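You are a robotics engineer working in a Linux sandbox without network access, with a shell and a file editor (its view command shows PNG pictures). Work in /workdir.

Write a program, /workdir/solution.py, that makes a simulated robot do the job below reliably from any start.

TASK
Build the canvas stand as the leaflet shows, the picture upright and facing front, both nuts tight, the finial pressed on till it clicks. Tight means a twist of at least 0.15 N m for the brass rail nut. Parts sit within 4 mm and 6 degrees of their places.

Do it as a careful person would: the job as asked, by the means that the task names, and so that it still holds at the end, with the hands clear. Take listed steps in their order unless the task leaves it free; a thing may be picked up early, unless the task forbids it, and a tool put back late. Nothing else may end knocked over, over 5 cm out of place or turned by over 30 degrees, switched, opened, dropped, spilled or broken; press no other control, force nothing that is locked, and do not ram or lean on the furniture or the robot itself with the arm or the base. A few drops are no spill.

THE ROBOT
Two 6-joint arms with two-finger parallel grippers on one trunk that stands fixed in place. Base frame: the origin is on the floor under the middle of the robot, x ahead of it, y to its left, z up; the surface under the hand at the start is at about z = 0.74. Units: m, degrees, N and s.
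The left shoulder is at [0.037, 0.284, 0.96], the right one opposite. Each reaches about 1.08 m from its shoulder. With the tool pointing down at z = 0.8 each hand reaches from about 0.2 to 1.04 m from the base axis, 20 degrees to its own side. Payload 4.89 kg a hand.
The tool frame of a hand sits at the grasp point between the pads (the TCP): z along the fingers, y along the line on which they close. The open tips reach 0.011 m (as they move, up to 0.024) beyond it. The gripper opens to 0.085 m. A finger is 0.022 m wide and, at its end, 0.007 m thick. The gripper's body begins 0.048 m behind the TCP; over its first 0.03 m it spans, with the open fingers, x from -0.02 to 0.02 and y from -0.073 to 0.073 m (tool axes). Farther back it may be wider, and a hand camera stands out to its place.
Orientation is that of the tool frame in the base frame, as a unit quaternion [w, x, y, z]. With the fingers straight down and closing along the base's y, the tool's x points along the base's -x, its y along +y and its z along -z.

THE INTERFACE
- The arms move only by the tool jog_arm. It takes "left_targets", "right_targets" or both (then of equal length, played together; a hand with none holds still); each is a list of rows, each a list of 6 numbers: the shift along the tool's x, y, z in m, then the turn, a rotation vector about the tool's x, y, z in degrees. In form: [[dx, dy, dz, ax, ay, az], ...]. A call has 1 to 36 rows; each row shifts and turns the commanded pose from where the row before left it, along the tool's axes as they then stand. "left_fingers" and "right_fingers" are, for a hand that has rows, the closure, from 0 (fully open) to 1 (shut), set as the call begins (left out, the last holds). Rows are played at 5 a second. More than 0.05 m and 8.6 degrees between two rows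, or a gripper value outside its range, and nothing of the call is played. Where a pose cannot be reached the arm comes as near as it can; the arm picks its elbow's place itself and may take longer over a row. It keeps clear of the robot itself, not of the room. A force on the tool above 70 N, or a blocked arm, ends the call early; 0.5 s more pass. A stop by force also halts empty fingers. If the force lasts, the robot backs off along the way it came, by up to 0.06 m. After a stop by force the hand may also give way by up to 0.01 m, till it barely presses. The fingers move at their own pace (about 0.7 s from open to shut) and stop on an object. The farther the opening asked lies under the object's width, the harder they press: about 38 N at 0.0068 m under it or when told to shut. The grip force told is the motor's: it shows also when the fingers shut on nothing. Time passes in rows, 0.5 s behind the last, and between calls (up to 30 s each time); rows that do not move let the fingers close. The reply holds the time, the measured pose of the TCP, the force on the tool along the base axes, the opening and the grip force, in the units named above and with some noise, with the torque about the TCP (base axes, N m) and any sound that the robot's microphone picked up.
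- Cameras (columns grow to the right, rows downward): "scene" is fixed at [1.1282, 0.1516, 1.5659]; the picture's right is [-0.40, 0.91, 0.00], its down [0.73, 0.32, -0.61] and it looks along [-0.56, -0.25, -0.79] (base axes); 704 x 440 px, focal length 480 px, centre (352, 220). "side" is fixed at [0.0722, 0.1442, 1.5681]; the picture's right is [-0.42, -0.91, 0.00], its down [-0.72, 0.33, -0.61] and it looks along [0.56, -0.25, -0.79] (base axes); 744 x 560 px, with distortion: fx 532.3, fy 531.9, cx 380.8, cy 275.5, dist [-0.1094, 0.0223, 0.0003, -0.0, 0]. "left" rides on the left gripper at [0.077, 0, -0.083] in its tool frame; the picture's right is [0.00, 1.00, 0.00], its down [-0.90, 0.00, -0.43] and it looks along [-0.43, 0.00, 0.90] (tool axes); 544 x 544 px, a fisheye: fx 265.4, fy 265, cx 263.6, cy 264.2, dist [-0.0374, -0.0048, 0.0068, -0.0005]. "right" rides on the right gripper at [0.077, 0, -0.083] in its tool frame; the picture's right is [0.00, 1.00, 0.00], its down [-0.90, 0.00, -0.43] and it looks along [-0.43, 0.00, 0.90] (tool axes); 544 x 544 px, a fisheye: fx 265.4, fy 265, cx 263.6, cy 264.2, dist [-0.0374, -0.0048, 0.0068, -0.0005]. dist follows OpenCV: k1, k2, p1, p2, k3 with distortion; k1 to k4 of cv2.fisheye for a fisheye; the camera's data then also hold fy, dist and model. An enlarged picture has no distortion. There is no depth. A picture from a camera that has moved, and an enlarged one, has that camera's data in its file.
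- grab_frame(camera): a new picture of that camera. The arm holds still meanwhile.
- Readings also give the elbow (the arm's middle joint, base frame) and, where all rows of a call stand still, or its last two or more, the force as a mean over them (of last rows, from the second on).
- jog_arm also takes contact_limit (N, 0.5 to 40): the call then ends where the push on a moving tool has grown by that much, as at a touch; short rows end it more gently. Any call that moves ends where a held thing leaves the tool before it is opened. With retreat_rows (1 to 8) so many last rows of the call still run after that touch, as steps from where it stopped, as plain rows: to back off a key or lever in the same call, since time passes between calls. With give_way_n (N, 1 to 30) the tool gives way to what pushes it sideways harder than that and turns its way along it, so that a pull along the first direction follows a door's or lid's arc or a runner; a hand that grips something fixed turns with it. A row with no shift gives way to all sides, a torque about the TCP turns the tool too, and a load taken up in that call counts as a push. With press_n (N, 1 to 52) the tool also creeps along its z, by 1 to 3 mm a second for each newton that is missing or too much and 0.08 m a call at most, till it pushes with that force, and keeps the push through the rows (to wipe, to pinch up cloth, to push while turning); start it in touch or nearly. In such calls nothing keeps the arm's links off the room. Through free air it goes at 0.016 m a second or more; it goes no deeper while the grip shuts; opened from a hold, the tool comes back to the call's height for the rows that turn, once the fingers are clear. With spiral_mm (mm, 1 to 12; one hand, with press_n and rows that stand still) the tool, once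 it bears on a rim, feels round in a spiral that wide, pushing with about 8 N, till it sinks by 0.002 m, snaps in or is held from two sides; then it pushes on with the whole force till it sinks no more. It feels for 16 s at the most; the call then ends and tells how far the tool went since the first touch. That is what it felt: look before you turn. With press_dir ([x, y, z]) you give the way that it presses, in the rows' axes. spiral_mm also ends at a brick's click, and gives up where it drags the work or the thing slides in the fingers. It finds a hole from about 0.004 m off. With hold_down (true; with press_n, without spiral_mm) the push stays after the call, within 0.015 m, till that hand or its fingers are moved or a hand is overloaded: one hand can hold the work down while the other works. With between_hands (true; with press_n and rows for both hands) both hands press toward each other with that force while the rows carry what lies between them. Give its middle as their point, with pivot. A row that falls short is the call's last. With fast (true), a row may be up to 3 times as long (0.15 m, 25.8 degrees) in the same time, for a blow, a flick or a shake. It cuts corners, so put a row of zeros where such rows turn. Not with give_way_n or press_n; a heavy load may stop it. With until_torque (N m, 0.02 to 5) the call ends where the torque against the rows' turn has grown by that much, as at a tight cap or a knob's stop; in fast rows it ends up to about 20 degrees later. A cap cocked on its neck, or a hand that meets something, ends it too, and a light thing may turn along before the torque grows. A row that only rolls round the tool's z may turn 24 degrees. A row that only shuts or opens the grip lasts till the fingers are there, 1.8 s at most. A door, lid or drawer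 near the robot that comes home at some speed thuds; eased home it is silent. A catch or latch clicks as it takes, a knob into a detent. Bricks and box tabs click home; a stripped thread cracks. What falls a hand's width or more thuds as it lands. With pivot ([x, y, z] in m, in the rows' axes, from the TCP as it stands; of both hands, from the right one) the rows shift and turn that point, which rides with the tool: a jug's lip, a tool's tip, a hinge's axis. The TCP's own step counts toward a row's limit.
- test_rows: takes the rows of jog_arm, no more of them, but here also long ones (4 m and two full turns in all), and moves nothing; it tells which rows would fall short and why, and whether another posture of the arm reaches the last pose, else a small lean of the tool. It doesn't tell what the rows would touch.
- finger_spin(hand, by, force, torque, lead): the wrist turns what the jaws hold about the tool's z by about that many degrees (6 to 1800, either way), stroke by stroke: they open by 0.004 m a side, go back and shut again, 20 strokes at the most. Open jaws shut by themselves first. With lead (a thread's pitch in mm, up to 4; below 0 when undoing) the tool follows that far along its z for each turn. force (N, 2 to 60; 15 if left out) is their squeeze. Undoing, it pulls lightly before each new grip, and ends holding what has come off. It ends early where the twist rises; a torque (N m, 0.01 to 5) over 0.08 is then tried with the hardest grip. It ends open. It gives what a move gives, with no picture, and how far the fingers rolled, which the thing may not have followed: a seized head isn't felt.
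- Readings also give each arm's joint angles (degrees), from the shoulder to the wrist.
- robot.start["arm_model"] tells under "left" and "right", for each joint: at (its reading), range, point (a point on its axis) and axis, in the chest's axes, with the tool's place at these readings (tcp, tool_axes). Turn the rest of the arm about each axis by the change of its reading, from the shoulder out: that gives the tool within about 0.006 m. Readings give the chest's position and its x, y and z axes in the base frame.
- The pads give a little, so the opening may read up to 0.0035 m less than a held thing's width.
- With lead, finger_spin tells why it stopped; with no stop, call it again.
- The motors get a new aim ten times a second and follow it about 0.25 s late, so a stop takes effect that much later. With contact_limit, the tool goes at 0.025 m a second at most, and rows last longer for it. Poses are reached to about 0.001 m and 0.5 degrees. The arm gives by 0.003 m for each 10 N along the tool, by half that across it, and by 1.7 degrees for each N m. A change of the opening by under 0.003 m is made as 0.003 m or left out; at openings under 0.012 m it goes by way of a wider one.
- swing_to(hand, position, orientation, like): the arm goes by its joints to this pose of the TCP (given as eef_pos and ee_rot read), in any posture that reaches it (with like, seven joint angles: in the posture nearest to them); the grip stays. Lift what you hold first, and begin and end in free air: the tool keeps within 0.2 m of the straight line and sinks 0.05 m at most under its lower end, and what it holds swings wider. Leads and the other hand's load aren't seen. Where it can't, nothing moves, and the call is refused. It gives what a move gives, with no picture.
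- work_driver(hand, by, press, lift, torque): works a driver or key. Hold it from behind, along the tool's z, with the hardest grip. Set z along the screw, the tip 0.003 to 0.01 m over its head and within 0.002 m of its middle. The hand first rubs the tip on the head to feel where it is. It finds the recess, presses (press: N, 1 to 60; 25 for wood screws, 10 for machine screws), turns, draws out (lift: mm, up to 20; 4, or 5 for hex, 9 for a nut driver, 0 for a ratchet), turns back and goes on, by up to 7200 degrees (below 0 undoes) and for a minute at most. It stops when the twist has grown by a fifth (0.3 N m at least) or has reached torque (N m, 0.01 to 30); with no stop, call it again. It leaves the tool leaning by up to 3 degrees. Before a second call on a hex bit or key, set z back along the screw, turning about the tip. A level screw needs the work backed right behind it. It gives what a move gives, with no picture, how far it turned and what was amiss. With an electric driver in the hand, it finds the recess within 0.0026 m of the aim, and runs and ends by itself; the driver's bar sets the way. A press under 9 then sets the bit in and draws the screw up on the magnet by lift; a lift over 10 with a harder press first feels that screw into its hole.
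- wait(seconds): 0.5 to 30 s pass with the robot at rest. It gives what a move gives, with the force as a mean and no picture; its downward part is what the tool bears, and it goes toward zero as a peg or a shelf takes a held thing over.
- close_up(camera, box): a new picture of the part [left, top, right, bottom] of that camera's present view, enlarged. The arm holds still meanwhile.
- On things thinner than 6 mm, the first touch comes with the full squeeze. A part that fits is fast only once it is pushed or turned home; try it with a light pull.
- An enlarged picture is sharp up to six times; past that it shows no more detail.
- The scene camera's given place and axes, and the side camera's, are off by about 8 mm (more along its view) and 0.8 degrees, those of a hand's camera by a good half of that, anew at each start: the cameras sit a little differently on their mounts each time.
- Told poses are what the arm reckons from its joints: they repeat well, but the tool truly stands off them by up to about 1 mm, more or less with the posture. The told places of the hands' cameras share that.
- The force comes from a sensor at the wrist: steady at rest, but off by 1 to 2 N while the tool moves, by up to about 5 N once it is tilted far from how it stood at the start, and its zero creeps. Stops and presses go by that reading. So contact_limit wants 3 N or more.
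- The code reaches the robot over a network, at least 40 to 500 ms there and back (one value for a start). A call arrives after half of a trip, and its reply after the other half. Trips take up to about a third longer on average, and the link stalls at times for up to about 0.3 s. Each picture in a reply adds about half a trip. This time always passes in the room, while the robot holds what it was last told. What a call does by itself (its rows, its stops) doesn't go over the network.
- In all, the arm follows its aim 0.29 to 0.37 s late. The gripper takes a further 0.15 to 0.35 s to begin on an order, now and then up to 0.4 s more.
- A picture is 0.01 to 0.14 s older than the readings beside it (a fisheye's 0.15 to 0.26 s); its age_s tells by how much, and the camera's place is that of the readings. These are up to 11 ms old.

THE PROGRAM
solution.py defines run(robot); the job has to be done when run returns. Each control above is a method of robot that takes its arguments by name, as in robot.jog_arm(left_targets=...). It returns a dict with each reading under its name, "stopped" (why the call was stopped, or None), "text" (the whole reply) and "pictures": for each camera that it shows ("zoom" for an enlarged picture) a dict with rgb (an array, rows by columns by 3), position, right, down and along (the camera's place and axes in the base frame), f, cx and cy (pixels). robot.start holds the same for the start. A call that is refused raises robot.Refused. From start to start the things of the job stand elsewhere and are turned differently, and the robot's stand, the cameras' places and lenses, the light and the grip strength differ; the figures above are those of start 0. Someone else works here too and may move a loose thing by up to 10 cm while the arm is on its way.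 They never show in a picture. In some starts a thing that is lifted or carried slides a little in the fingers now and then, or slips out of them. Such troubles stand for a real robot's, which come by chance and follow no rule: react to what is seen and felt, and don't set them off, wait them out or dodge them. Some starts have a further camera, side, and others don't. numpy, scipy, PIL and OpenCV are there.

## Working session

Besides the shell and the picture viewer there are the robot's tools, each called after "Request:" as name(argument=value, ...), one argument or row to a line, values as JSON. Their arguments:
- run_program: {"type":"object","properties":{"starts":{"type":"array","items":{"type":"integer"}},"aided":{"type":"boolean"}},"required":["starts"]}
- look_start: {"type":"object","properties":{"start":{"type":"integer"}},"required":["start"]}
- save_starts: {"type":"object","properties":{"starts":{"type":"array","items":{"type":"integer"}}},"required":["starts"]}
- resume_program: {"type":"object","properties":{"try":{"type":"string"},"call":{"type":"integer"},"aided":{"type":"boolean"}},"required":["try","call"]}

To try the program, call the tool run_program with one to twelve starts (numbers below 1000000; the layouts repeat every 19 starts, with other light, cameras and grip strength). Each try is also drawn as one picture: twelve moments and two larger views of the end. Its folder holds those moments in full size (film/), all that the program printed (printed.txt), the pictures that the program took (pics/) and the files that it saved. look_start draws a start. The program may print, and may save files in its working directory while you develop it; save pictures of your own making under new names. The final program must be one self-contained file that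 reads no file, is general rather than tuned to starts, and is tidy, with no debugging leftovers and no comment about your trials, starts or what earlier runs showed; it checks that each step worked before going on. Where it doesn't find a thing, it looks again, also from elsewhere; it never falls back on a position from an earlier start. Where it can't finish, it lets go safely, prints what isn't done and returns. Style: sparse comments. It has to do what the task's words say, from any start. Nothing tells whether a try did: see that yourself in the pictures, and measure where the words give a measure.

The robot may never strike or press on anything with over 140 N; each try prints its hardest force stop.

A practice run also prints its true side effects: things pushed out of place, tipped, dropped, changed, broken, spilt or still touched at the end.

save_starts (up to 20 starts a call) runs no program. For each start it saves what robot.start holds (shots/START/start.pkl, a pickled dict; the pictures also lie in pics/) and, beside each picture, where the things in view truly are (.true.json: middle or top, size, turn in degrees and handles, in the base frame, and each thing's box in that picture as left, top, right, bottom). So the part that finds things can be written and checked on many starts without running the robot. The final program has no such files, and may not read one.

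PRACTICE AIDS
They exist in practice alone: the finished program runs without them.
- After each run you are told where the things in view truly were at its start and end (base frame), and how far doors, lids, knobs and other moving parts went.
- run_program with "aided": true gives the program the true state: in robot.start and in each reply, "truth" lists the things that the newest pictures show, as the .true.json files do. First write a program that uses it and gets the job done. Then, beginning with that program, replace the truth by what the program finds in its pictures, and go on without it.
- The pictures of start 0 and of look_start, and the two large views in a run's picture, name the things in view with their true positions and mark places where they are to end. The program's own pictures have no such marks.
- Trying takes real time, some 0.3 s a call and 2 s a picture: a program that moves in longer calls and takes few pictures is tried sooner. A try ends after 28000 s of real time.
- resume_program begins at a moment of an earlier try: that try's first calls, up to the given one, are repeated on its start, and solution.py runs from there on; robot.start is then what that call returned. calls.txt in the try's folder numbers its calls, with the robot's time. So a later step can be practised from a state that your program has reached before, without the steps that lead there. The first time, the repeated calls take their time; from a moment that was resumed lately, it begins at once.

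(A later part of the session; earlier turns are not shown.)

```bash
cd /workdir; cat src/g_job.py
```

```text
# The job

FIRM, SLIDING = (0.8, 0.5, 0.8, 0.3, 1, 0.3), (3, 0.6, 3, 0.4, 3, 0.4)
HOPS = [(0, 0), (0, 0), (0, 0.7), (0, -0.7), (1, 0), (-1, 0), (0, 1.4), (0, -1.4), (0, 0)]
NUT_TORQUE = 0.2


def picture(view, canvas):
    """Whether the view shows the canvas's painted face, and whether its sky is at the canvas's top."""
    T = canvas.chain(view.tools)[-1][1]
    y = 8 * np.sign(carry(inv(T), view.camera[:3, 3])[1])
    points = carry(T, [[(x, y, z) for x in range(-56, 57, 8)] for z in (12, 24, 60, 120, 156, 168)])
    r, g, b = np.moveaxis(view.sample(view.rgb, points, np.nan), -1, 0)
    total = r + g + b + 20
    painted, purple = (r + b - 2 * g) / total, (b - g) / total
    return np.nanmedian(painted) > 0.12, np.nanmedian(purple[4:]) > np.nanmedian(purple[:2])


class Handler(Planner):
    """Picks loose parts up and lays them down."""

    def sight(self, arm, part):
        """Corrects a part's pose from the arm's camera, unless the fingers hide it."""
        views = self.look((arm, np.r_[part.corners, ball(part.middle, 25)]))
        knob = lying(part, 4) if part.parent is self.table else Knob(part, [2, 2, 2, 2, 2, 2 * bool(part.shape.spins)])
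        score, shown = refit(views, [knob], self.things), len(views[0].visible(part, self.things))
        adrift = score.worst < 0.2 and (score.count < 0.75 * shown or norm(knob.value()[:3]) > 6)
        if (adrift or not sure(score)) and shown > 24:
            views[0].prepare([t for t in self.things if t is not part])
            if not plain(refit(views, [knob], self.things, [spot(views, knob, 4)])):
                raise Missing('the %s is not where it was' % part.shape.name)

    def reach_for(self, move, opening):
        """Brings the fingers close to the part, and gives the tool pose for the grip."""
        arm, part = move.arm, move.part

        def tool():
            return skewed((part.pose @ move.spin @ move.grip.T)[None], np.array([move.grip.width]), move.skew)[0]

        arm.fingers(opening)
        self.go(arm, arm.solve(backed(tool(), 70))[0])
        self.sight(arm, part)
        self.make_way(arm, arm.solve(tool()))
        try:
            if arm.line(backed(tool(), 28), 5, 1, contact_limit=8):
                raise Missing('the fingers met something above the %s' % part.shape.name)
            self.sight(arm, part)
        except Missing:
            arm.line(backed(tool(), 70), 12)
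            raise
        return tool()

    def grasp(self, move):
        arm, part, grip = move.arm, move.part, move.grip
        tool = self.reach_for(move, grip.width + OPENING)
        arm.line(backed(tool, -3 * bool(move.skew)), 4 - 2 * bool(move.skew), contact_limit=5)
        if offset(arm.T, tool)[2] < 3:
            arm.fingers(grip.width - 7)
        if not -3.6 < arm.width - grip.width < 2.5 + abs(move.skew) / 5 or arm.squeeze < 8:
            arm.fingers(grip.width + OPENING)
            arm.line(backed(tool, 70), 12)
            raise Missing('the fingers did not get the %s' % part.shape.name)
        arm.held, arm.grasp, arm.source = part, grip, part.pose @ move.spin
        part.T, part.parent = inv(grip.T), arm

    def drag(self, move):
        arm, part = move.arm, move.part
        way = (move.stop - part.pose)[:3, 3]
        tool = self.reach_for(move, 0)
        arm.line(moved(tool, 8 * Z), 5, contact_limit=8)
        arm.nudge(-14 * Z, 2, contact_limit=4)
        arm.nudge(way, 4, press_n=10, press_dir=(-arm.T[2, :3]).tolist())
        part.put(moved(part.pose, (arm.T - tool)[:3, 3] * [1, 1, 0]), self.table)
        arm.line(backed(moved(arm.T, 10 * Z), 50), 12, 1)
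        arm.fingers(40)
        self.refind(part)

    def rake(self, arm, part, start, way, distance):
        mast = arm.held
        self.go(arm, arm.solve(moved(start, LIFT * Z) @ inv(mast.T))[0])
        self.make_way(arm, arm.solve(moved(start, distance * way) @ inv(mast.T)))
        arm.line(start @ inv(mast.T), 5, contact_limit=3.5)
        before = arm.T
        arm.nudge((distance + RAKE_GAP / 2) * way, 5, contact_limit=8)
        part.put(moved(part.pose, max((arm.T - before)[:3, 3] @ way - RAKE_GAP / 2, 0) * way), self.table)
        arm.nudge(LIFT * Z - 10 * way, 12)

    def in_hand(self, arm, views, knobs=()):
        """Corrects the held part's pose, and gives its knob. A slide is believed only where it fits plainly better."""
        part = arm.held
        firm, sliding = (Knob(part, sigma, inv(part.T) @ shift(0, 0, 10)) for sigma in (FIRM, SLIDING))
        share, kept = fit(views, [part], [firm, *knobs], self.things)[part].share, part.T
        score = refit(views, [sliding, *knobs], self.things) if share < 0.85 else None
        if score and sure(score) and score.share > share + 0.1:
            return Knob(part, FIRM, firm.pivot)
        part.T = kept if share > 0.4 else firm.start
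        return firm

    def release(self, arm, parent):
        part, arm.held = arm.held, None
        part.put(part.pose, parent)
        self.withdraw(arm)

    def withdraw(self, arm):
        arm.fingers(arm.grasp.width + OPENING)
        arm.line(backed(arm.T, 70), 12, 1)

    def set_down(self, arm, pose):
        part = arm.held

        def tool(height):
            return moved(pose, height * Z) @ inv(part.T)

        self.go(arm, arm.solve(tool(LIFT))[0])
        self.in_hand(arm, self.look((arm, part.corners)))
        if not arm.line(tool(10), 5, contact_limit=5):
            arm.line(tool(-6), 1, contact_limit=3.5)
        self.release(arm, self.table)
        part.put(moved(pose, (part.middle - carry(pose, part.shape.middle)) * [1, 1, 0]), self.table)
        part.settle()

    def gone(self, thing, views):
        """Whether the views show the thing's place, and not the thing."""
        before, shown = thing.T, sum(len(v.visible(thing, self.things)) for v in views) > 50
        absent = shown and fit(views, [thing], [lying(thing, 3)], self.things)[thing].share < 0.35
        thing.T = before
        return absent

    def refind(self, part):
        """Looks for a part that was moved or has fallen: round where it was, and then all over the mat."""
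        centre = np.r_[part.middle[:2], self.table.T[2, 3]]
        points = patch(centre, 130 + part.shape.radius)
        side = unit((centre - self.leaflet.middle) * [1, 1, 0] + 150 * Z)
        views = [self.inspect(points, (380, 330, 450), along(way), aim=18) for way in (Z + side, Z)]
        self.things = [t for t in self.things if t is not part]
        others = self.loose()
        while True:
            self.gather(views, square(centre, 140), True)
            self.sweep(True)
            knocked, others = [t for t in others if self.gone(t, views)], []
            if not knocked:
                return self.fence()
            self.things = [t for t in self.things if t not in knocked]


class Job(Handler):
    def __init__(self, robot):
        super().__init__(robot)
        self.seats, self.watcher, self.busy, self.tried = [], None, None, None

    def stand(self):
        return [self.foot] + [s.part for s in self.seats if s.part]

    def second_camera(self, views):
        """The knobs for how far the arms disagree."""
        return [Knob(v.tools[v.arm], 2 * self.slack, start=v.told) for v in views if v.arm is not views[0].arm]

    def observe(self, views, knob, guides=(), play=2):
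        """Corrects the poses of the knob's part, the foot and the guides' parts; tells whether the stand was seen."""
        fitted = {s: s.knob(s.part) for s in self.seats if s.part}
        knobs = [knob, lying(self.foot, play, 1, 0.2), *fitted.values(), *self.second_camera(views)]
        before = {k.body: k.body.T for k in knobs}
        scores = fit(views, [knob.body] + self.stand(), knobs, self.things)
        steady = any(sure(scores[t]) for t in self.stand())
        for seat, k in fitted.items():
            k.limit(1.7)
            if seat not in guides:
                seat.part.T = before[seat.part]
        if not steady:
            for body, T in before.items():
                body.T = T
        return steady

    def mouth(self, seat, rim, radius):
        """Points round the place where the part meets the rim."""
        return np.concatenate([ball(p, radius) for p in carry(seat.before(rim), seat.tips)])

    def post_watcher(self, arm, seat):
        """Brings the idle arm's camera to where it sees the first rim from another side."""
        rim, inward, edges = seat.rims[0], seat.inward, seat.shape.edges[:, :3]
        near = edges[norm(edges[:, None] - seat.tips, axis=2).min(1) < 22][:12]
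        points = np.r_[self.mouth(seat, rim, 22), carry(seat.before(rim + 4), near)]
        tools = [seat.before(d) @ inv(arm.held.T) for d in (rim + 4, rim + HOVER, rim / 2, 0)]
        own = unit(carry(tools[0], MOUNT[:3, 3]) - points.mean(0))

        def wish(ways, _):
            return 3 * (ways @ own) ** 2 + 4 * np.abs(ways @ inward + 0.4)

        watcher, far = self.other(arm), 170 + np.ptp(points, axis=0).max() * 0.6
        rolled = [tools[0] @ turn(0, 0, a) for a in range(30, 360, 30) if seat.shape.name == 'nut']
        postures = np.r_[arm.solve(tools + rolled + [backed(tools[-1], 70)]), [arm.q]]
        postures = postures[np.isfinite(postures).all(1)]
        try:
            watcher.travel(self.vantage([watcher], points, (far, 1.3 * far, 1.7 * far), wish, [arm.held], postures)[1])
            self.watcher = watcher
        except Trouble:
            self.watcher = None
            self.make_way(arm, postures)

    def measure(self, arm, seat, rim, radius=40):
        part, points = arm.held, self.mouth(seat, rim, radius)
        views = self.look((arm, np.r_[points, part.corners]), *[(self.watcher, points)] * bool(self.watcher))
        knob = self.in_hand(arm, views, self.second_camera(views))
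        return self.observe(views, knob, [guide for guide, _ in seat.anchors], radius / 25)

    def approach(self, arm, seat):
        """Brings the held part up to the seat's first rim."""
        part, rim = arm.held, seat.rims[0]
        self.go(arm, arm.solve(seat.hover @ inv(part.T))[0])
        self.post_watcher(arm, seat)
        arm.line(seat.hover @ inv(part.T))
        if not self.measure(arm, seat, rim, 80):
            raise Trouble('the stand is not where it was')
        tools, widths = (seat.pose @ inv(part.T))[None], np.array([arm.grasp.width])
        slid = norm(offset(inv(part.T), arm.grasp.T)) > 4
        if slid and not np.isfinite(self.access(arm, part, tools, widths, -seat.inward, rim + 12)[0]):
            raise Trouble('the %s has slid too far in the fingers' % part.shape.name)
        arm.line(seat.before(rim + 12) @ inv(part.T), 5, 1, contact_limit=seat.touch + 3)
        self.measure(arm, seat, rim)

    def thread(self, arm, seat, rim):
        """Gets the held part past the rim."""
        part = arm.held

        def tool(distance, hop):
            return seat.before(distance) @ shift(*hop, 0) @ inv(part.T)

        for hop in HOPS:
            arm.line(tool(rim + 4, hop), 3, 1, contact_limit=seat.touch + 3)
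            self.measure(arm, seat, rim)
            if seat.distance(part) < rim + 9:
                arm.line(tool(rim + 2, hop), 2)
                arm.nudge((seat.distance(part) - max(rim - 6, 0)) * seat.inward, 1, contact_limit=seat.touch)
                if seat.distance(part) < rim - 3:
                    return
            arm.nudge(-7 * seat.inward)
        raise Trouble('the %s does not go in' % part.shape.name)

    def press(self, arm, seat, force):
        arm.nudge((seat.distance(arm.held) + 5 + force / 1.8) * seat.inward, 2, contact_limit=force)

    def push_home(self, arm, seat):
        part = arm.held
        for more in (0, 2, 4):
            self.press(arm, seat, seat.push + more)
            self.measure(arm, seat, 0)
            aside = abs(offset(seat.pose, part.pose)[0])
            if seat.holds(part) and (seat.shape.name != 'canvas' or aside < 1.2):
                return
            arm.nudge(-5 * seat.inward)
            if seat.distance(part) > seat.rims[-1] + 2:
                self.thread(arm, seat, min(seat.rims, key=lambda rim: abs(rim + 5 - seat.distance(part))))
            else:
                arm.line(seat.before(seat.distance(part)) @ inv(part.T), 1, 1, contact_limit=seat.touch + 3)
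        self.press(arm, seat, seat.push)

    def screw(self, arm, seat):
        """Turns the held nut down its stud till it is tight."""
        self.watcher, nut, arm.held = None, arm.held, None
        height = np.clip(seat.distance(nut), 0, seat.rims[0])
        for _ in range(5):
            nut.put(seat.before(height), self.foot)
            coaxial = frame(carry(nut.pose, arm.grasp.T[:3, 3]), seat.inward, arm.T[:3, 1])
            if norm(offset(arm.T, coaxial)) > 1.5:
                arm.fingers(arm.grasp.width + OPENING)
                arm.line(coaxial, 2, 1, contact_limit=6)
            reply = self.call('finger_spin', hand=arm.name, by=900, force=15, torque=NUT_TORQUE, lead=1)
            tight, height = 'torque asked' in (reply['stopped'] or ''), max(height - 2.5, 0)
            if tight:
                break
        self.withdraw(arm)
        return tight

    def click(self, arm, seat, snaps):
        """Presses the finial on till it is heard to snap: in the grip first, then with shut fingers on its top."""
        for force in (seat.push, seat.push + 10):
            if self.snaps == snaps:
                self.press(arm, seat, force)
        self.release(arm, self.foot)
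        if self.snaps == snaps:
            arm.fingers(0)
            above = frame(carry(seat.pose, (24 + fingertip(0) + 14) * Z), seat.inward, arm.T[:3, 1])
            arm.line(above, 5, 1, contact_limit=8)
            arm.nudge(45 * seat.inward, 2, contact_limit=40)
            arm.line(backed(above, 30), 12)
            arm.fingers(arm.grasp.width + OPENING)
        return self.snaps > snaps

    def insert(self, arm, seat):
        """Takes the held part home, lets go of it, and tells whether it is fast."""
        part, snaps = arm.held, self.snaps
        for rim in seat.rims:
            if seat.distance(part) > rim - 3:
                self.thread(arm, seat, rim)
        if seat.shape.name == 'nut':
            return self.screw(arm, seat)
        if seat.shape.name == 'finial':
            return self.click(arm, seat, snaps)
        self.push_home(arm, seat)
        self.release(arm, self.foot)
        return True

    def find_on_seat(self, seat, part, views=()):
        """Looks for the part in its seat or on the way there, from elsewhere too if need be."""
        before, points = part.pose, np.r_[self.mouth(seat, 0, 40), carry(seat.pose, seat.shape.corners)]
        starts = [inv(self.foot.pose) @ seat.before(d) for d in np.arange(0, seat.rims[0] + 8, 6)]
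        part.put(part.pose, self.foot)
        for way in (None, Z - self.foot.pose[:3, 1], Z + 0.5 * self.foot.pose[:3, 0]):
            if way is not None:
                ranges = 150 + seat.shape.radius * np.array([1.2, 1.8, 2.6])
                views = [self.inspect(points, ranges, along(way), ignore=[part])]
            knob = seat.knob(part, 3)
            if views and sure(refit(views, [knob, *self.second_camera(views)], self.things, starts)):
                self.observe(views, knob)
                return True
        part.put(before, self.foot)
        return False

    def regrip(self, seat, part, shunned):
        """Takes hold of a part that is on the stand but not home."""
        grips = [g for g in part.shape.grips if seat.suits(g)]
        costs = {arm: self.grip_costs(arm, part, [part.pose, seat.pose], grips, -seat.inward, 10) for arm in self.arms}
        moves = [Move(cost + g.cost + 2 * shunned.count((arm, id(g))), arm, part, g)
                 for arm in self.arms for cost, g in zip(costs[arm].sum(0), grips)]
        move = min(moves, key=lambda m: m.cost)
        if not np.isfinite(move.cost):
            raise Trouble('no hand gets at the %s on the stand' % part.shape.name)
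        return move

    def orient(self, canvas):
        """Turns the canvas's frame so that the picture is on its front, with the purple sky at the top."""
        T = canvas.pose
        first = np.sign((self.foot.middle - canvas.middle) @ T[:3, 1] + 1e3 * T[2, 1])
        for side in (first, -first):
            normal = side * T[:3, 1] + 0.7 * Z
            view = self.inspect(canvas.corners, (300, 360, 430), along(normal), ignore=[canvas])
            if not sure(refit([view], [lying(canvas, 4)], self.things)):
                raise Missing('the canvas is not where it was')
            shown, upright = picture(view, canvas)
            if shown:
                behind = carry(inv(canvas.pose), view.camera[:3, 3])[1] > 0
                flip = turn(0, 180 * (not upright), 0) @ turn(0, 0, 180 * behind)
                canvas.T = canvas.T @ shift(*canvas.shape.middle) @ flip @ shift(*-canvas.shape.middle)
                canvas.settle()
                return
        raise Trouble('no picture shows on the canvas')

    def find_stand(self):
        view = self.inspect(patch(self.foot.middle, 260), (450, 400, 520), ignore=self.stand(), aim=18)
        others = [t for t in self.things if t not in self.stand()]
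        whole = Thing(merged(self.stand()), self.foot.T, self.table)
        likely = self.locate(whole.shape, [view], square(whole.middle, 130), others, pitch=6)[0]
        refit([view], [lying(whole, 3)], others, [likely.T] if likely else [])
        self.foot.T = whole.T

    def unload(self, seat):
        """Takes a held part off the stand and back to where it came from; failing that, lets go of it low."""
        for arm in [a for a in self.arms if a.held]:
            part = arm.held
            try:
                if seat.astray(part) < 12 and seat.distance(part) < seat.rims[0] + HOVER:
                    arm.nudge((seat.distance(part) - seat.rims[0] - HOVER) * seat.inward, 4, contact_limit=15)
                self.set_down(arm, arm.source)
            except Slipped:
                raise
            except Trouble:
                arm.nudge(-400 * Z, 5, contact_limit=5)
                self.release(arm, self.table)
                raise Missing('the %s could not be taken back' % part.shape.name)

    def attempt(self, seat, shunned, seed):
        """One go at the seat, or one move toward it."""
        if seat.shape.name in self.missing():
            self.sweep(True)
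        parts = [t for t in self.things if t.shape is seat.shape and not t.seat]
        if not parts:
            raise Trouble('no %s was found' % seat.shape.name)
        self.busy = next((t for t in parts if t.parent is self.foot), parts[0])
        engaged = self.busy.parent is self.foot
        if seat.shape.name == 'canvas' and not engaged:
            self.orient(self.busy)
        move = self.regrip(seat, self.busy, shunned) if engaged else self.plan(seat, parts, shunned, seed)
        arm, part, source = move.arm, move.part, move.arm.source
        self.busy, self.tried = part, (arm, id(move.grip))
        if not move.grip.width:
            return self.drag(move)
        self.grasp(move)
        if engaged:
            arm.source = source
            self.post_watcher(arm, seat)
        else:
            arm.nudge(LIFT * Z, 12)
            if move.stroke:
                self.rake(arm, *move.stroke)
            if move.stop is not None:
                return self.set_down(arm, move.stop)
            self.approach(arm, seat)
        fast = self.insert(arm, seat)
        points = np.r_[self.mouth(seat, 0, 40), carry(seat.pose, seat.shape.corners)]
        if not self.find_on_seat(seat, part, self.look(*[(a, points) for a in (arm, self.watcher) if a])):
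            raise Missing('the %s is not in its place' % part.shape.name)
        if fast and seat.holds(part, 3):
            seat.part, part.seat = part, seat
            if seat.shape.name == 'nut':  # tightening may turn the whole stand
                self.find_stand()

    def recover(self, seat, trouble):
        """Frees the hands and finds out where things are."""
        part = self.busy
        try:
            self.unload(seat)
        except (Slipped, Missing) as worse:
            trouble = worse
        if isinstance(trouble, Slipped):
            arm = self.tried[0]
            arm.fingers(arm.grasp.width + OPENING)
            if arm.room(arm.solve(backed(arm.T, 60)), arm.outline(), self.obstacles(part))[0] > 0:
                arm.line(backed(arm.T, 60), 12)
        if not isinstance(trouble, (Slipped, Missing)):
            self.find_stand()
        elif not (part.shape is seat.shape and seat.astray(part) < 30 and self.find_on_seat(seat, part)):
            self.refind(part)

    def step(self, seat):
        shunned, reasons, trouble, self.busy, self.tried = [], [], None, None, None
        for count in range(16):
            try:
                if trouble:
                    self.recover(seat, trouble)
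                trouble = None
                self.attempt(seat, shunned, count)
            except Trouble as error:
                print('Setback:', error)
                trouble = error
                if not isinstance(error, Slipped):
                    shunned.append(self.tried)
                    reasons.append(str(error))
                    if reasons.count(str(error)) == 4:
                        break
            if seat.part:
                return
        raise Trouble('the %s could not be fitted' % seat.shape.name)

    def review(self):
        """The seats whose parts are seen to be out of place."""
        points = np.concatenate([t.corners for t in self.stand()])
        views = [self.inspect(points, (330, 400, 480), along(self.foot.pose[:3, :3] @ way), ignore=self.stand())
                 for way in ((0.7, -1, 0.7), (-0.7, -1, 0.7))]
        knobs = [lying(self.foot, 3, 1, 0.2)] + [s.knob(s.part, 2) for s in self.seats]
        scores = fit(views, self.stand(), knobs + [Knob(views[1].tools[views[1].arm], 2 * self.slack)], self.things)
        return [s for s in self.seats if sure(scores[s.part]) and not s.holds(s.part, 4)
                or scores[s.part].share < 0.15 and sum(len(v.visible(s.part, self.things)) for v in views) > 40]

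    def build(self):
        self.survey()
        self.seats = leaflet_steps(self.foot)
        for seat in self.seats:
            self.step(seat)
        for seat in self.review():
            print('Not sure that the %s is still in its place.' % seat.shape.name)

    def stand_clear(self):
        for arm in self.arms:
            try:
                if arm.held:
                    self.unload(next(s for s in self.seats if not s.part))
            except Trouble as trouble:
                print('While letting go:', trouble)
            try:
                self.go(arm, arm.rest)
            except Trouble as trouble:
                print('While drawing back:', trouble)


def run(robot):
    job = Job(robot)
    try:
        job.build()
        print('The canvas stand is built.')
    except Exception as trouble:
        left = [s.shape.name for s in job.seats if not s.part] or LOOSE
        print('Stopped: %s. Not fitted: %s.' % (trouble, ', '.join(left)))
    job.stand_clear()
```

```bash
cd /workdir; cat src/f_plan.py; ls runs/027_start1013 | head -30; cat dev/rng.sh; cat dev/res.py | head -60
```

```text
# Where the parts belong, and how the hands can get them there

HOVER, LIFT, RAKE_GAP, SKEWS = 22, 55, 30, (0, 8, -8, 13, -13, 18, -18)
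Move = namedtuple('Move', 'cost arm part grip spin skew stop stroke',
                  defaults=[np.inf, None, None, None, SAME, 0, None, None])


def skewed(tools, widths, skew):
    """The tool poses leant sideways, which reaches farther; the fingers square the part as they shut."""
    tips = tools[:, :3, 3] + 22 * tools[:, :3, 2]
    R = twist(np.c_[0 * tips, skew * np.cross(Z, tools[:, :3, 1])])
    return moved(R @ moved(tools, -tips), tips + np.outer(widths / 2 + 11, Z) * abs(np.radians(skew)))


class Seat:
    """A part's place on the foot.

    The part goes in along way, in its own axes, and meets a rim at each of the distances from home in rims.
    anchors pairs the seats that guide it with points at which they do; play is how it may sit, as for a knob.
    It is pushed with touch (N) on its way in, and with push at the end; let go, it sinks and tips forward by sag.
    """

    def __init__(self, foot, name, nominal, rims, anchors=(), way=-Z, play=(1, 1, 1, 1.5, 1.5, 1.5),
                 touch=6, push=10, sag=(0, 0)):
        self.foot, self.shape, self.nominal, self.rims, self.anchors = foot, SHAPES[name], nominal, rims, anchors
        self.way, self.play, self.touch, self.push, self.part = way, np.array(play, float), touch, push, None
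        self.sag = twist((0, 0, -sag[0], sag[1], 0, 0))
        half = {'ledge': SPAN, 'rail': SPAN, 'canvas': 55}.get(name, 0)
        self.tips = [(x, 0, 37 * (name == 'peg')) for x in {-half, half}]

    @property
    def pose(self):
        nominal = self.foot.pose @ self.nominal
        rows, misses = [0.01 * np.eye(6)], [np.zeros(6)]
        for guide, point in self.anchors:
            stray = inv(nominal) @ guide.part.pose @ inv(guide.nominal) @ self.nominal if guide else SAME
            rows.append(np.c_[np.eye(3), np.radians(np.cross(np.eye(3), point)).T])
            misses.append(carry(stray, point) - point)
        return nominal @ twist(np.linalg.lstsq(np.concatenate(rows), np.concatenate(misses), rcond=None)[0])

    @property
    def inward(self):
        return self.pose[:3, :3] @ self.way

    def before(self, distance):
        return moved(self.pose, -distance * self.inward)

    @property
    def hover(self):
        """Where the part waits to be measured. The canvas keeps off the rail that it will lean on."""
        return self.before(self.rims[0] + HOVER) @ shift(0, -18 * (self.shape.name == 'canvas'), 0)

    def distance(self, part):
        return (self.pose[:3, 3] - part.pose[:3, 3]) @ self.inward

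    def astray(self, part):
        return norm(part.pose[:3, 3] - self.before(self.distance(part))[:3, 3])

    def suits(self, grip):
        """What is screwed or pressed on has to be held straight from above."""
        return grip.cost < CORNERED and (self.shape.name not in ('nut', 'finial') or grip.T[2, 2] < -0.99)

    def knob(self, part, scale=1):
        return Knob(part, scale * self.play, start=inv(part.parent.pose) @ self.pose @ self.sag)

    def holds(self, part, reach=2.6):
        """Whether the part is home. Only the canvas is free to stand aside; the others are guided once they are in."""
        v = offset(self.pose @ self.sag, part.pose)
        aside = reach if self.shape.name == 'canvas' else 6
        return abs(v[2]) < reach and np.abs(v[:2]).max() < aside and norm(v[3:5 + bool(self.shape.spins)]) < 5.5


def leaflet_steps(foot):
    """The seats in the leaflet's order."""
    def level(x, y, z):
        return BEAM @ shift(x, y, z - MORTISE)

    def guided(guide, *heights, x=0):
        return [(guide, (x + dx, 0, z)) for z in heights for dx in (-5, 5)]

    def astride(height):
        return [anchor for u, x in zip(uprights, sides) for anchor in guided(u, 0, height, x=x)]

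    sides, standing = (-SPAN, SPAN), (0.25, 0.25, 0.6, 0.6, 0.6, 0.6)
    uprights = [Seat(foot, 'upright', level(x, 0, 0), [MORTISE], play=standing) for x in sides]
    pegs = [Seat(foot, 'peg', u.nominal @ frame((0, -25, PEG_LEVEL), Y, Z), [19], guided(u, 18, 32), way=Z,
                 play=(0.4, 0.4, 1, 1.5, 1.5, 0), touch=3, push=3) for u in uprights]
    ledge = Seat(foot, 'ledge', level(0, 0, LEDGE_LEVEL), [150, 125], astride(125), touch=4, push=4, sag=(0.4, 3))
    rail = Seat(foot, 'rail', level(0, 0, RAIL_LEVEL), [25], astride(25), push=6, sag=(-0.3, 0))
    nuts = [Seat(foot, 'nut', level(x, 0, RAIL_LEVEL + 14), [11], guided(u, -50, 11),
                 play=(0.4, 0.4, 1, 1, 1, 0), touch=4, push=4) for u, x in zip(uprights, sides)]
    mast = Seat(foot, 'mast', level(0, 0, 0), [RAIL_LEVEL + 14, LEDGE_LEVEL + 16, MORTISE],
                guided(None, MORTISE) + guided(rail, RAIL_LEVEL + 7), play=standing, push=15)
    canvas = Seat(foot, 'canvas', level(0, -22.8, LEDGE_LEVEL + 16), [8], guided(ledge, 0) + guided(rail, 116),
                  play=(2, 2, 1, 1.5, 1, 1.5), touch=4, push=3)
    clamp = Seat(foot, 'clamp', level(0, 0, CLAMP_LEVEL), [42, 32], guided(mast, 0, 32),
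                 touch=4, push=3, sag=(2.2, -0.8))
    pot = Seat(foot, 'pot', RING @ shift(0, 0, PLATE), [8], play=(1.5, 1.5, 1, 1, 1, 0), touch=4, push=3)
    finial = Seat(foot, 'finial', level(0, 0, MAST_LEVEL), [10], guided(mast, -50, 10),
                  play=(0.4, 0.4, 1, 1.5, 1.5, 0), push=22)
    return uprights + pegs + [ledge, rail] + nuts + [mast, canvas, clamp, pot, finial]


class Planner(Cell):
    def access(self, arm, part, tools, widths, out, reach):
        """The cost of each tool pose on the part: open fingers come along the tool, shut ones go along out."""
        stops = [(moved(tools, d * out), 0) for d in np.linspace(0, reach, 2 + int(reach // 30))]
        stops += [(backed(tools, d), OPENING) for d in (0, 20, 45, 70)]
        q = arm.solve(np.array([T for T, _ in stops])).reshape(len(stops), -1, 6)
        cost = np.where(np.abs(q - q[0]).max((0, 2)) < 60, arm.effort(q).max(0), np.inf)
        other, gaps = self.other(arm), np.full(len(tools), 30.0)
        solids = self.standing(part) + other.bulk(other.rest)[:7] + [self.top(12)]
        for width in set(widths):
            balls = gripper_balls(width)
            lowest = (tools[:, 2, :3] @ balls[:, :3].T - balls[:, 3]).min(1) + tools[:, 2, 3] - self.table.T[2, 3]
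            cost[(widths == width) & (lowest < 0)] = np.inf
            for k, (_, extra) in enumerate(stops):
                alive = np.flatnonzero((widths == width) & np.isfinite(cost) & (gaps > 1))
                if len(alive):
                    gaps[alive] = np.minimum(gaps[alive], arm.room(q[k, alive], gripper_balls(width + extra), solids))
        return np.where(gaps > 1, cost + 3 / np.maximum(gaps, 1), np.inf)

    def grip_costs(self, arm, part, poses, grips, out=Z, reach=LIFT):
        """A row of costs for each of the part's poses."""
        tools = (np.array(poses)[:, None] @ np.array([g.T for g in grips])).reshape(-1, 4, 4)
        widths = np.tile([g.width for g in grips], len(poses))
        _, first, back = np.unique(np.c_[tools.reshape(-1, 16), widths].round(2) + 0.0, True, True, axis=0)
        return self.access(arm, part, tools[first], widths[first], out, reach)[back].reshape(len(poses), -1)

    def skew_costs(self, arm, part, pose):
        """The costs of the grips on a lying part, a row for each skew; both fingers have to get at its sides."""
        widths, rows = np.array([g.width for g in part.shape.grips]), []
        for skew in SKEWS:
            tools, bite = skewed(pose @ np.array([g.T for g in part.shape.grips]), widths, skew), np.zeros(len(widths))
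            for side in (1, -1) * bool(skew):
                pads = [[(x, side * (w / 2 - 1), 23.5, 1) for w in widths] for x in (-9, 9)]
                tips = np.einsum('nij,knj->kni', tools[:, :3], pads)
                bite[np.min([s.distance(p) for s in part.solids(pose) for p in tips], 0) > 0] = np.inf
            rows.append(self.access(arm, part, tools, widths, Z, LIFT) + abs(skew) / 3 + bite)
        return np.array(rows)

    def cheapest(self, part, poses, elsewhere):
        """For each pose, the cheapest grip there, counting each arm's costs for the grips elsewhere."""
        best, grips, spins = [Move()] * len(poses), part.shape.grips, part.shape.turns
        for arm, extra in elsewhere.items():
            usable = np.flatnonzero(np.isfinite(extra))
            if len(usable) and len(poses):
                costs = self.grip_costs(arm, part, [T @ s for T in poses for s in spins], [grips[i] for i in usable])
                for n, table in enumerate(costs.reshape(len(poses), len(spins), -1) + extra[usable]):
                    k, i = np.unravel_index(table.argmin(), table.shape)
                    if table[k, i] < best[n].cost:
                        best[n] = Move(table[k, i], arm, part, grips[usable[i]], spins[k])
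        return best

    def berth(self, part, poses, barred=()):
        """For each pose of the part, its gap to other things, and how far it sticks out beyond the mat."""
        points = part.shape.balls[:, :3] @ poses[:, :3, :3].transpose(0, 2, 1) + poses[:, None, :3, 3]
        mat = self.mat.at(self.table.T).grown([0, 0, 500])
        gaps = clearance([*self.standing(part), *barred], points, part.shape.balls[:, 3], 50)
        return gaps, mat.distance(points).max(1)

    def stops(self, part, rank, seed, barred):
        """Poses of that rank in which the part can be laid down on the mat, the roomiest first."""
        rests = [r for r, k in zip(part.shape.rests, part.shape.ranks) if k == rank]
        rng, count = np.random.default_rng(seed), 3000
        places = grid(self.mat.at(self.table.T).grown([-20, -20, 0]), 15)
        poses = moved(twist(np.pad(rng.uniform(0, 360, (count, 1)), ((0, 0), (5, 0)))) @ rng.choice(rests, count),
                      rng.choice(places, count) * [1, 1, 0] + self.table.T[:3, 3])
        gaps, beyond = self.berth(part, poses, barred)
        gaps = np.minimum(gaps, 15 - beyond)
        poses = poses[gaps > 8][np.argsort(-(gaps + rng.uniform(0, 15, count))[gaps > 8])]
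        return np.r_[poses[:200], some(poses[200:], 400)]

    def by_stop(self, part, prices, ends, seed, barred=()):
        """The best move to a stop from where the part gets to its seat, or is nearer to lying the right way up."""
        grips, best, rank = part.shape.grips, Move(), part.shape.rank(part.pose[2, :3])
        starts = {arm: self.skew_costs(arm, part, part.pose) for arm in self.arms}
        firsts = {arm: starts[arm].min(0) + 0.3 * prices[arm] for arm in self.arms}
        for goal in range(max(rank - 1, 0), rank + 1):
            onward = {arm: np.where([g.rank < goal for g in grips], prices[arm], ends[arm]) for arm in self.arms}
            stops = self.stops(part, goal, seed, barred)
            for n in range(0, len(stops), 20):
                if not np.isfinite(list(firsts.values())).any() or best.arm and (n >= 60 or best.cost < 10 * goal + 5):
                    break
                batch = stops[n:n + 20]
                pairs = [(on, stop) for on, stop in zip(self.cheapest(part, batch, onward), batch) if on.arm]
                for (on, stop), there in zip(pairs, self.cheapest(part, [stop for _, stop in pairs], firsts)):
                    if there.cost + on.cost + 2 + 10 * goal < best.cost:
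                        column = [g is there.grip for g in grips].index(True)
                        best = Move(there.cost + on.cost + 2 + 10 * goal, there.arm, part, there.grip, SAME,
                                    SKEWS[starts[there.arm][:, column].argmin()], stop @ there.spin)
        return best

    def slides(self, part, seed):
        """Free shifts over the mat to where a grip gets at the part, the best first."""
        rng, found = np.random.default_rng(seed), []
        for azimuth, distance in itertools.product(range(0, 360, 20), (25, 50, 85, 130, 170)):
            poses = np.array([moved(part.pose, d * heading(azimuth)) for d in np.linspace(0, distance, 18)])
            gaps, beyond = self.berth(part, poses)
            if gaps.min() > min(gaps[0] - 1, 5) and beyond[-1] < max(beyond[0], 10):
                cost = min(self.skew_costs(arm, part, poses[-1]).min() for arm in self.arms)
                found.append((cost + distance / 50 + rng.uniform(0, min(seed, 3)), azimuth, distance))
        return [(azimuth, distance) for cost, azimuth, distance in sorted(found) if np.isfinite(cost)]

    def by_drag(self, part, seed):
        """A move that drags the part, with shut fingers on its top."""
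        length = part.pose[:3, np.argmax(np.ptp(part.shape.corners, axis=0))]
        tops = [part.surface(part.middle + t * np.ptp(part.corners @ length) * length, Z) for t in (0, 0.2, -0.2)]
        tools = np.array([frame(top + 11 * bool(tilt) * heading(a, tilt), heading(a, tilt - 90), side * heading(a + 90))
                          for top in tops for tilt in (0, 30, 50) for a in range(0, 360, 30) for side in (1, -1)])
        tools = backed(tools, fingertip(0))
        for azimuth, distance in self.slides(part, seed):
            for arm in self.arms:
                costs = self.access(arm, part, tools, np.zeros(len(tools)), heading(azimuth), distance)
                if np.isfinite(costs).any():
                    grip = Grip(inv(part.pose) @ tools[np.argmin(costs + np.linspace(0, 2, len(tools)))], 0, 0)
                    return Move(0, arm, part, grip, stop=moved(part.pose, distance * heading(azimuth)))
        return Move()

    def by_rake(self, part, seed):
        """A move that picks up the mast, draws the part nearer with its tip, and lays it down again."""
        mast = next((t for t in self.loose() if t.shape.name == 'mast' and t is not part), None)
        with self.without(mast):
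            slides = self.slides(part, seed) if mast else []
        for azimuth, distance in slides[:8]:
            way, grips = heading(azimuth), mast.shape.grips
            tip = np.r_[(part.surface(part.middle, -way) - RAKE_GAP * way)[:2], self.table.T[2, 3] + 5]
            starts = np.array([backed(frame(tip, -heading(azimuth + a, slope), Z) @ turn(0, 0, roll), MAST_LEVEL + 10)
                               for a in (0, 20, -20) for slope in (45, 35, 28) for roll in (90, 270)])
            with self.without(part):
                sweep = [moved(starts, d * way) for d in np.linspace(0, distance + RAKE_GAP, 4)]
                gaps = np.min([self.berth(mast, poses)[0] for poses in sweep], 0)
                blocked = np.where(gaps > 5, 0.1 * np.arange(len(starts)), np.inf)[:, None]
                costs = {arm: np.max([self.grip_costs(arm, mast, poses, grips) for poses in sweep], 0) + blocked
                         for arm in self.arms}
            barred = [s.grown(50) for s in part.solids(moved(part.pose, distance * way))]
            prices = {arm: costs[arm].min(0) for arm in self.arms}
            move = self.by_stop(mast, prices, dict.fromkeys(self.arms, 0), seed, barred)
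            if move.arm:
                start = starts[costs[move.arm][:, [g is move.grip for g in grips].index(True)].argmin()]
                return move._replace(stroke=(part, start, way, distance))
        return Move()

    def plan(self, seat, parts, shunned, seed):
        """The next move toward the seat: straight there, by way of a stop, or one that brings the part in reach."""
        grips, reach = seat.shape.grips, seat.rims[0] + HOVER
        prices = {arm: np.array([g.cost + 2 * shunned.count((arm, id(g))) for g in grips]) for arm in self.arms}
        ends = {arm: np.where([seat.suits(g) for g in grips], prices[arm], np.inf)
                + self.grip_costs(arm, None, [seat.pose], grips, -seat.inward, reach)[0] for arm in self.arms}
        if not np.isfinite(list(ends.values())).any():
            raise Trouble('no hand gets to the place of the %s' % seat.shape.name)
        moves = [self.cheapest(part, [part.pose], ends)[0] for part in parts]
        if not any(m.cost < 4 for m in moves):
            moves += [self.by_stop(part, prices, ends, seed) for part in parts]
        for resort in (self.by_drag, self.by_rake):
            if not any(m.arm for m in moves):
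                moves += [resort(part, seed) for part in parts]
        if not any(m.arm for m in moves):
            raise Trouble('no grip gets the %s to its place' % seat.shape.name)
        return min(moves, key=lambda m: m.cost)
calls.txt
f000_002.jpg
f001_003.jpg
f002_004.jpg
f003_005.jpg
f004_006.jpg
f005_007.jpg
f006_008.jpg
f007_009.jpg
f008_010.jpg
f009_011.jpg
f010_002.jpg
f010_003.jpg
f010_004.jpg
f010_005.jpg
f010_006.jpg
f010_007.jpg
f010_008.jpg
f010_009.jpg
f010_010.jpg
f010_011.jpg
f011_001.jpg
f012_013.jpg
f012_014.jpg
f012_015.jpg
f013_013.jpg
f013_014.jpg
f013_015.jpg
f014_013.jpg
f014_014.jpg
#!/bin/bash
# rng.sh RUN c0 c1 : compact log between calls
W=${W:-200} /workdir/dev/lg.sh $1 | awk -v a=$2 -v b=$3 '{n=substr($2,2)+0} n>=a && n<=b' | grep -v " fit \|^ *[0-9.]* c[0-9]* [a-z]*\[\| vantage\| travel [lr]\| sight$\| grasp$" | sed -E 's/^ *[0-9.]+ //'
"""res.py RUN MARK UPTO [test file]: builds solution.py to resume from a mark"""
import sys,base64,pickle,subprocess
run,mk,upto=sys.argv[1:4]; b=open(f'/workdir/runs/{run}/state_{mk}.pkl','rb').read()
subprocess.run(['python3','/workdir/dev/build.py','dev/hooks.py','BLOB=%r\nUPTO=%s'%(base64.b64encode(b).decode(),upto)]+sys.argv[4:])
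print('resume',run,'call',pickle.loads(b)['call'])
```

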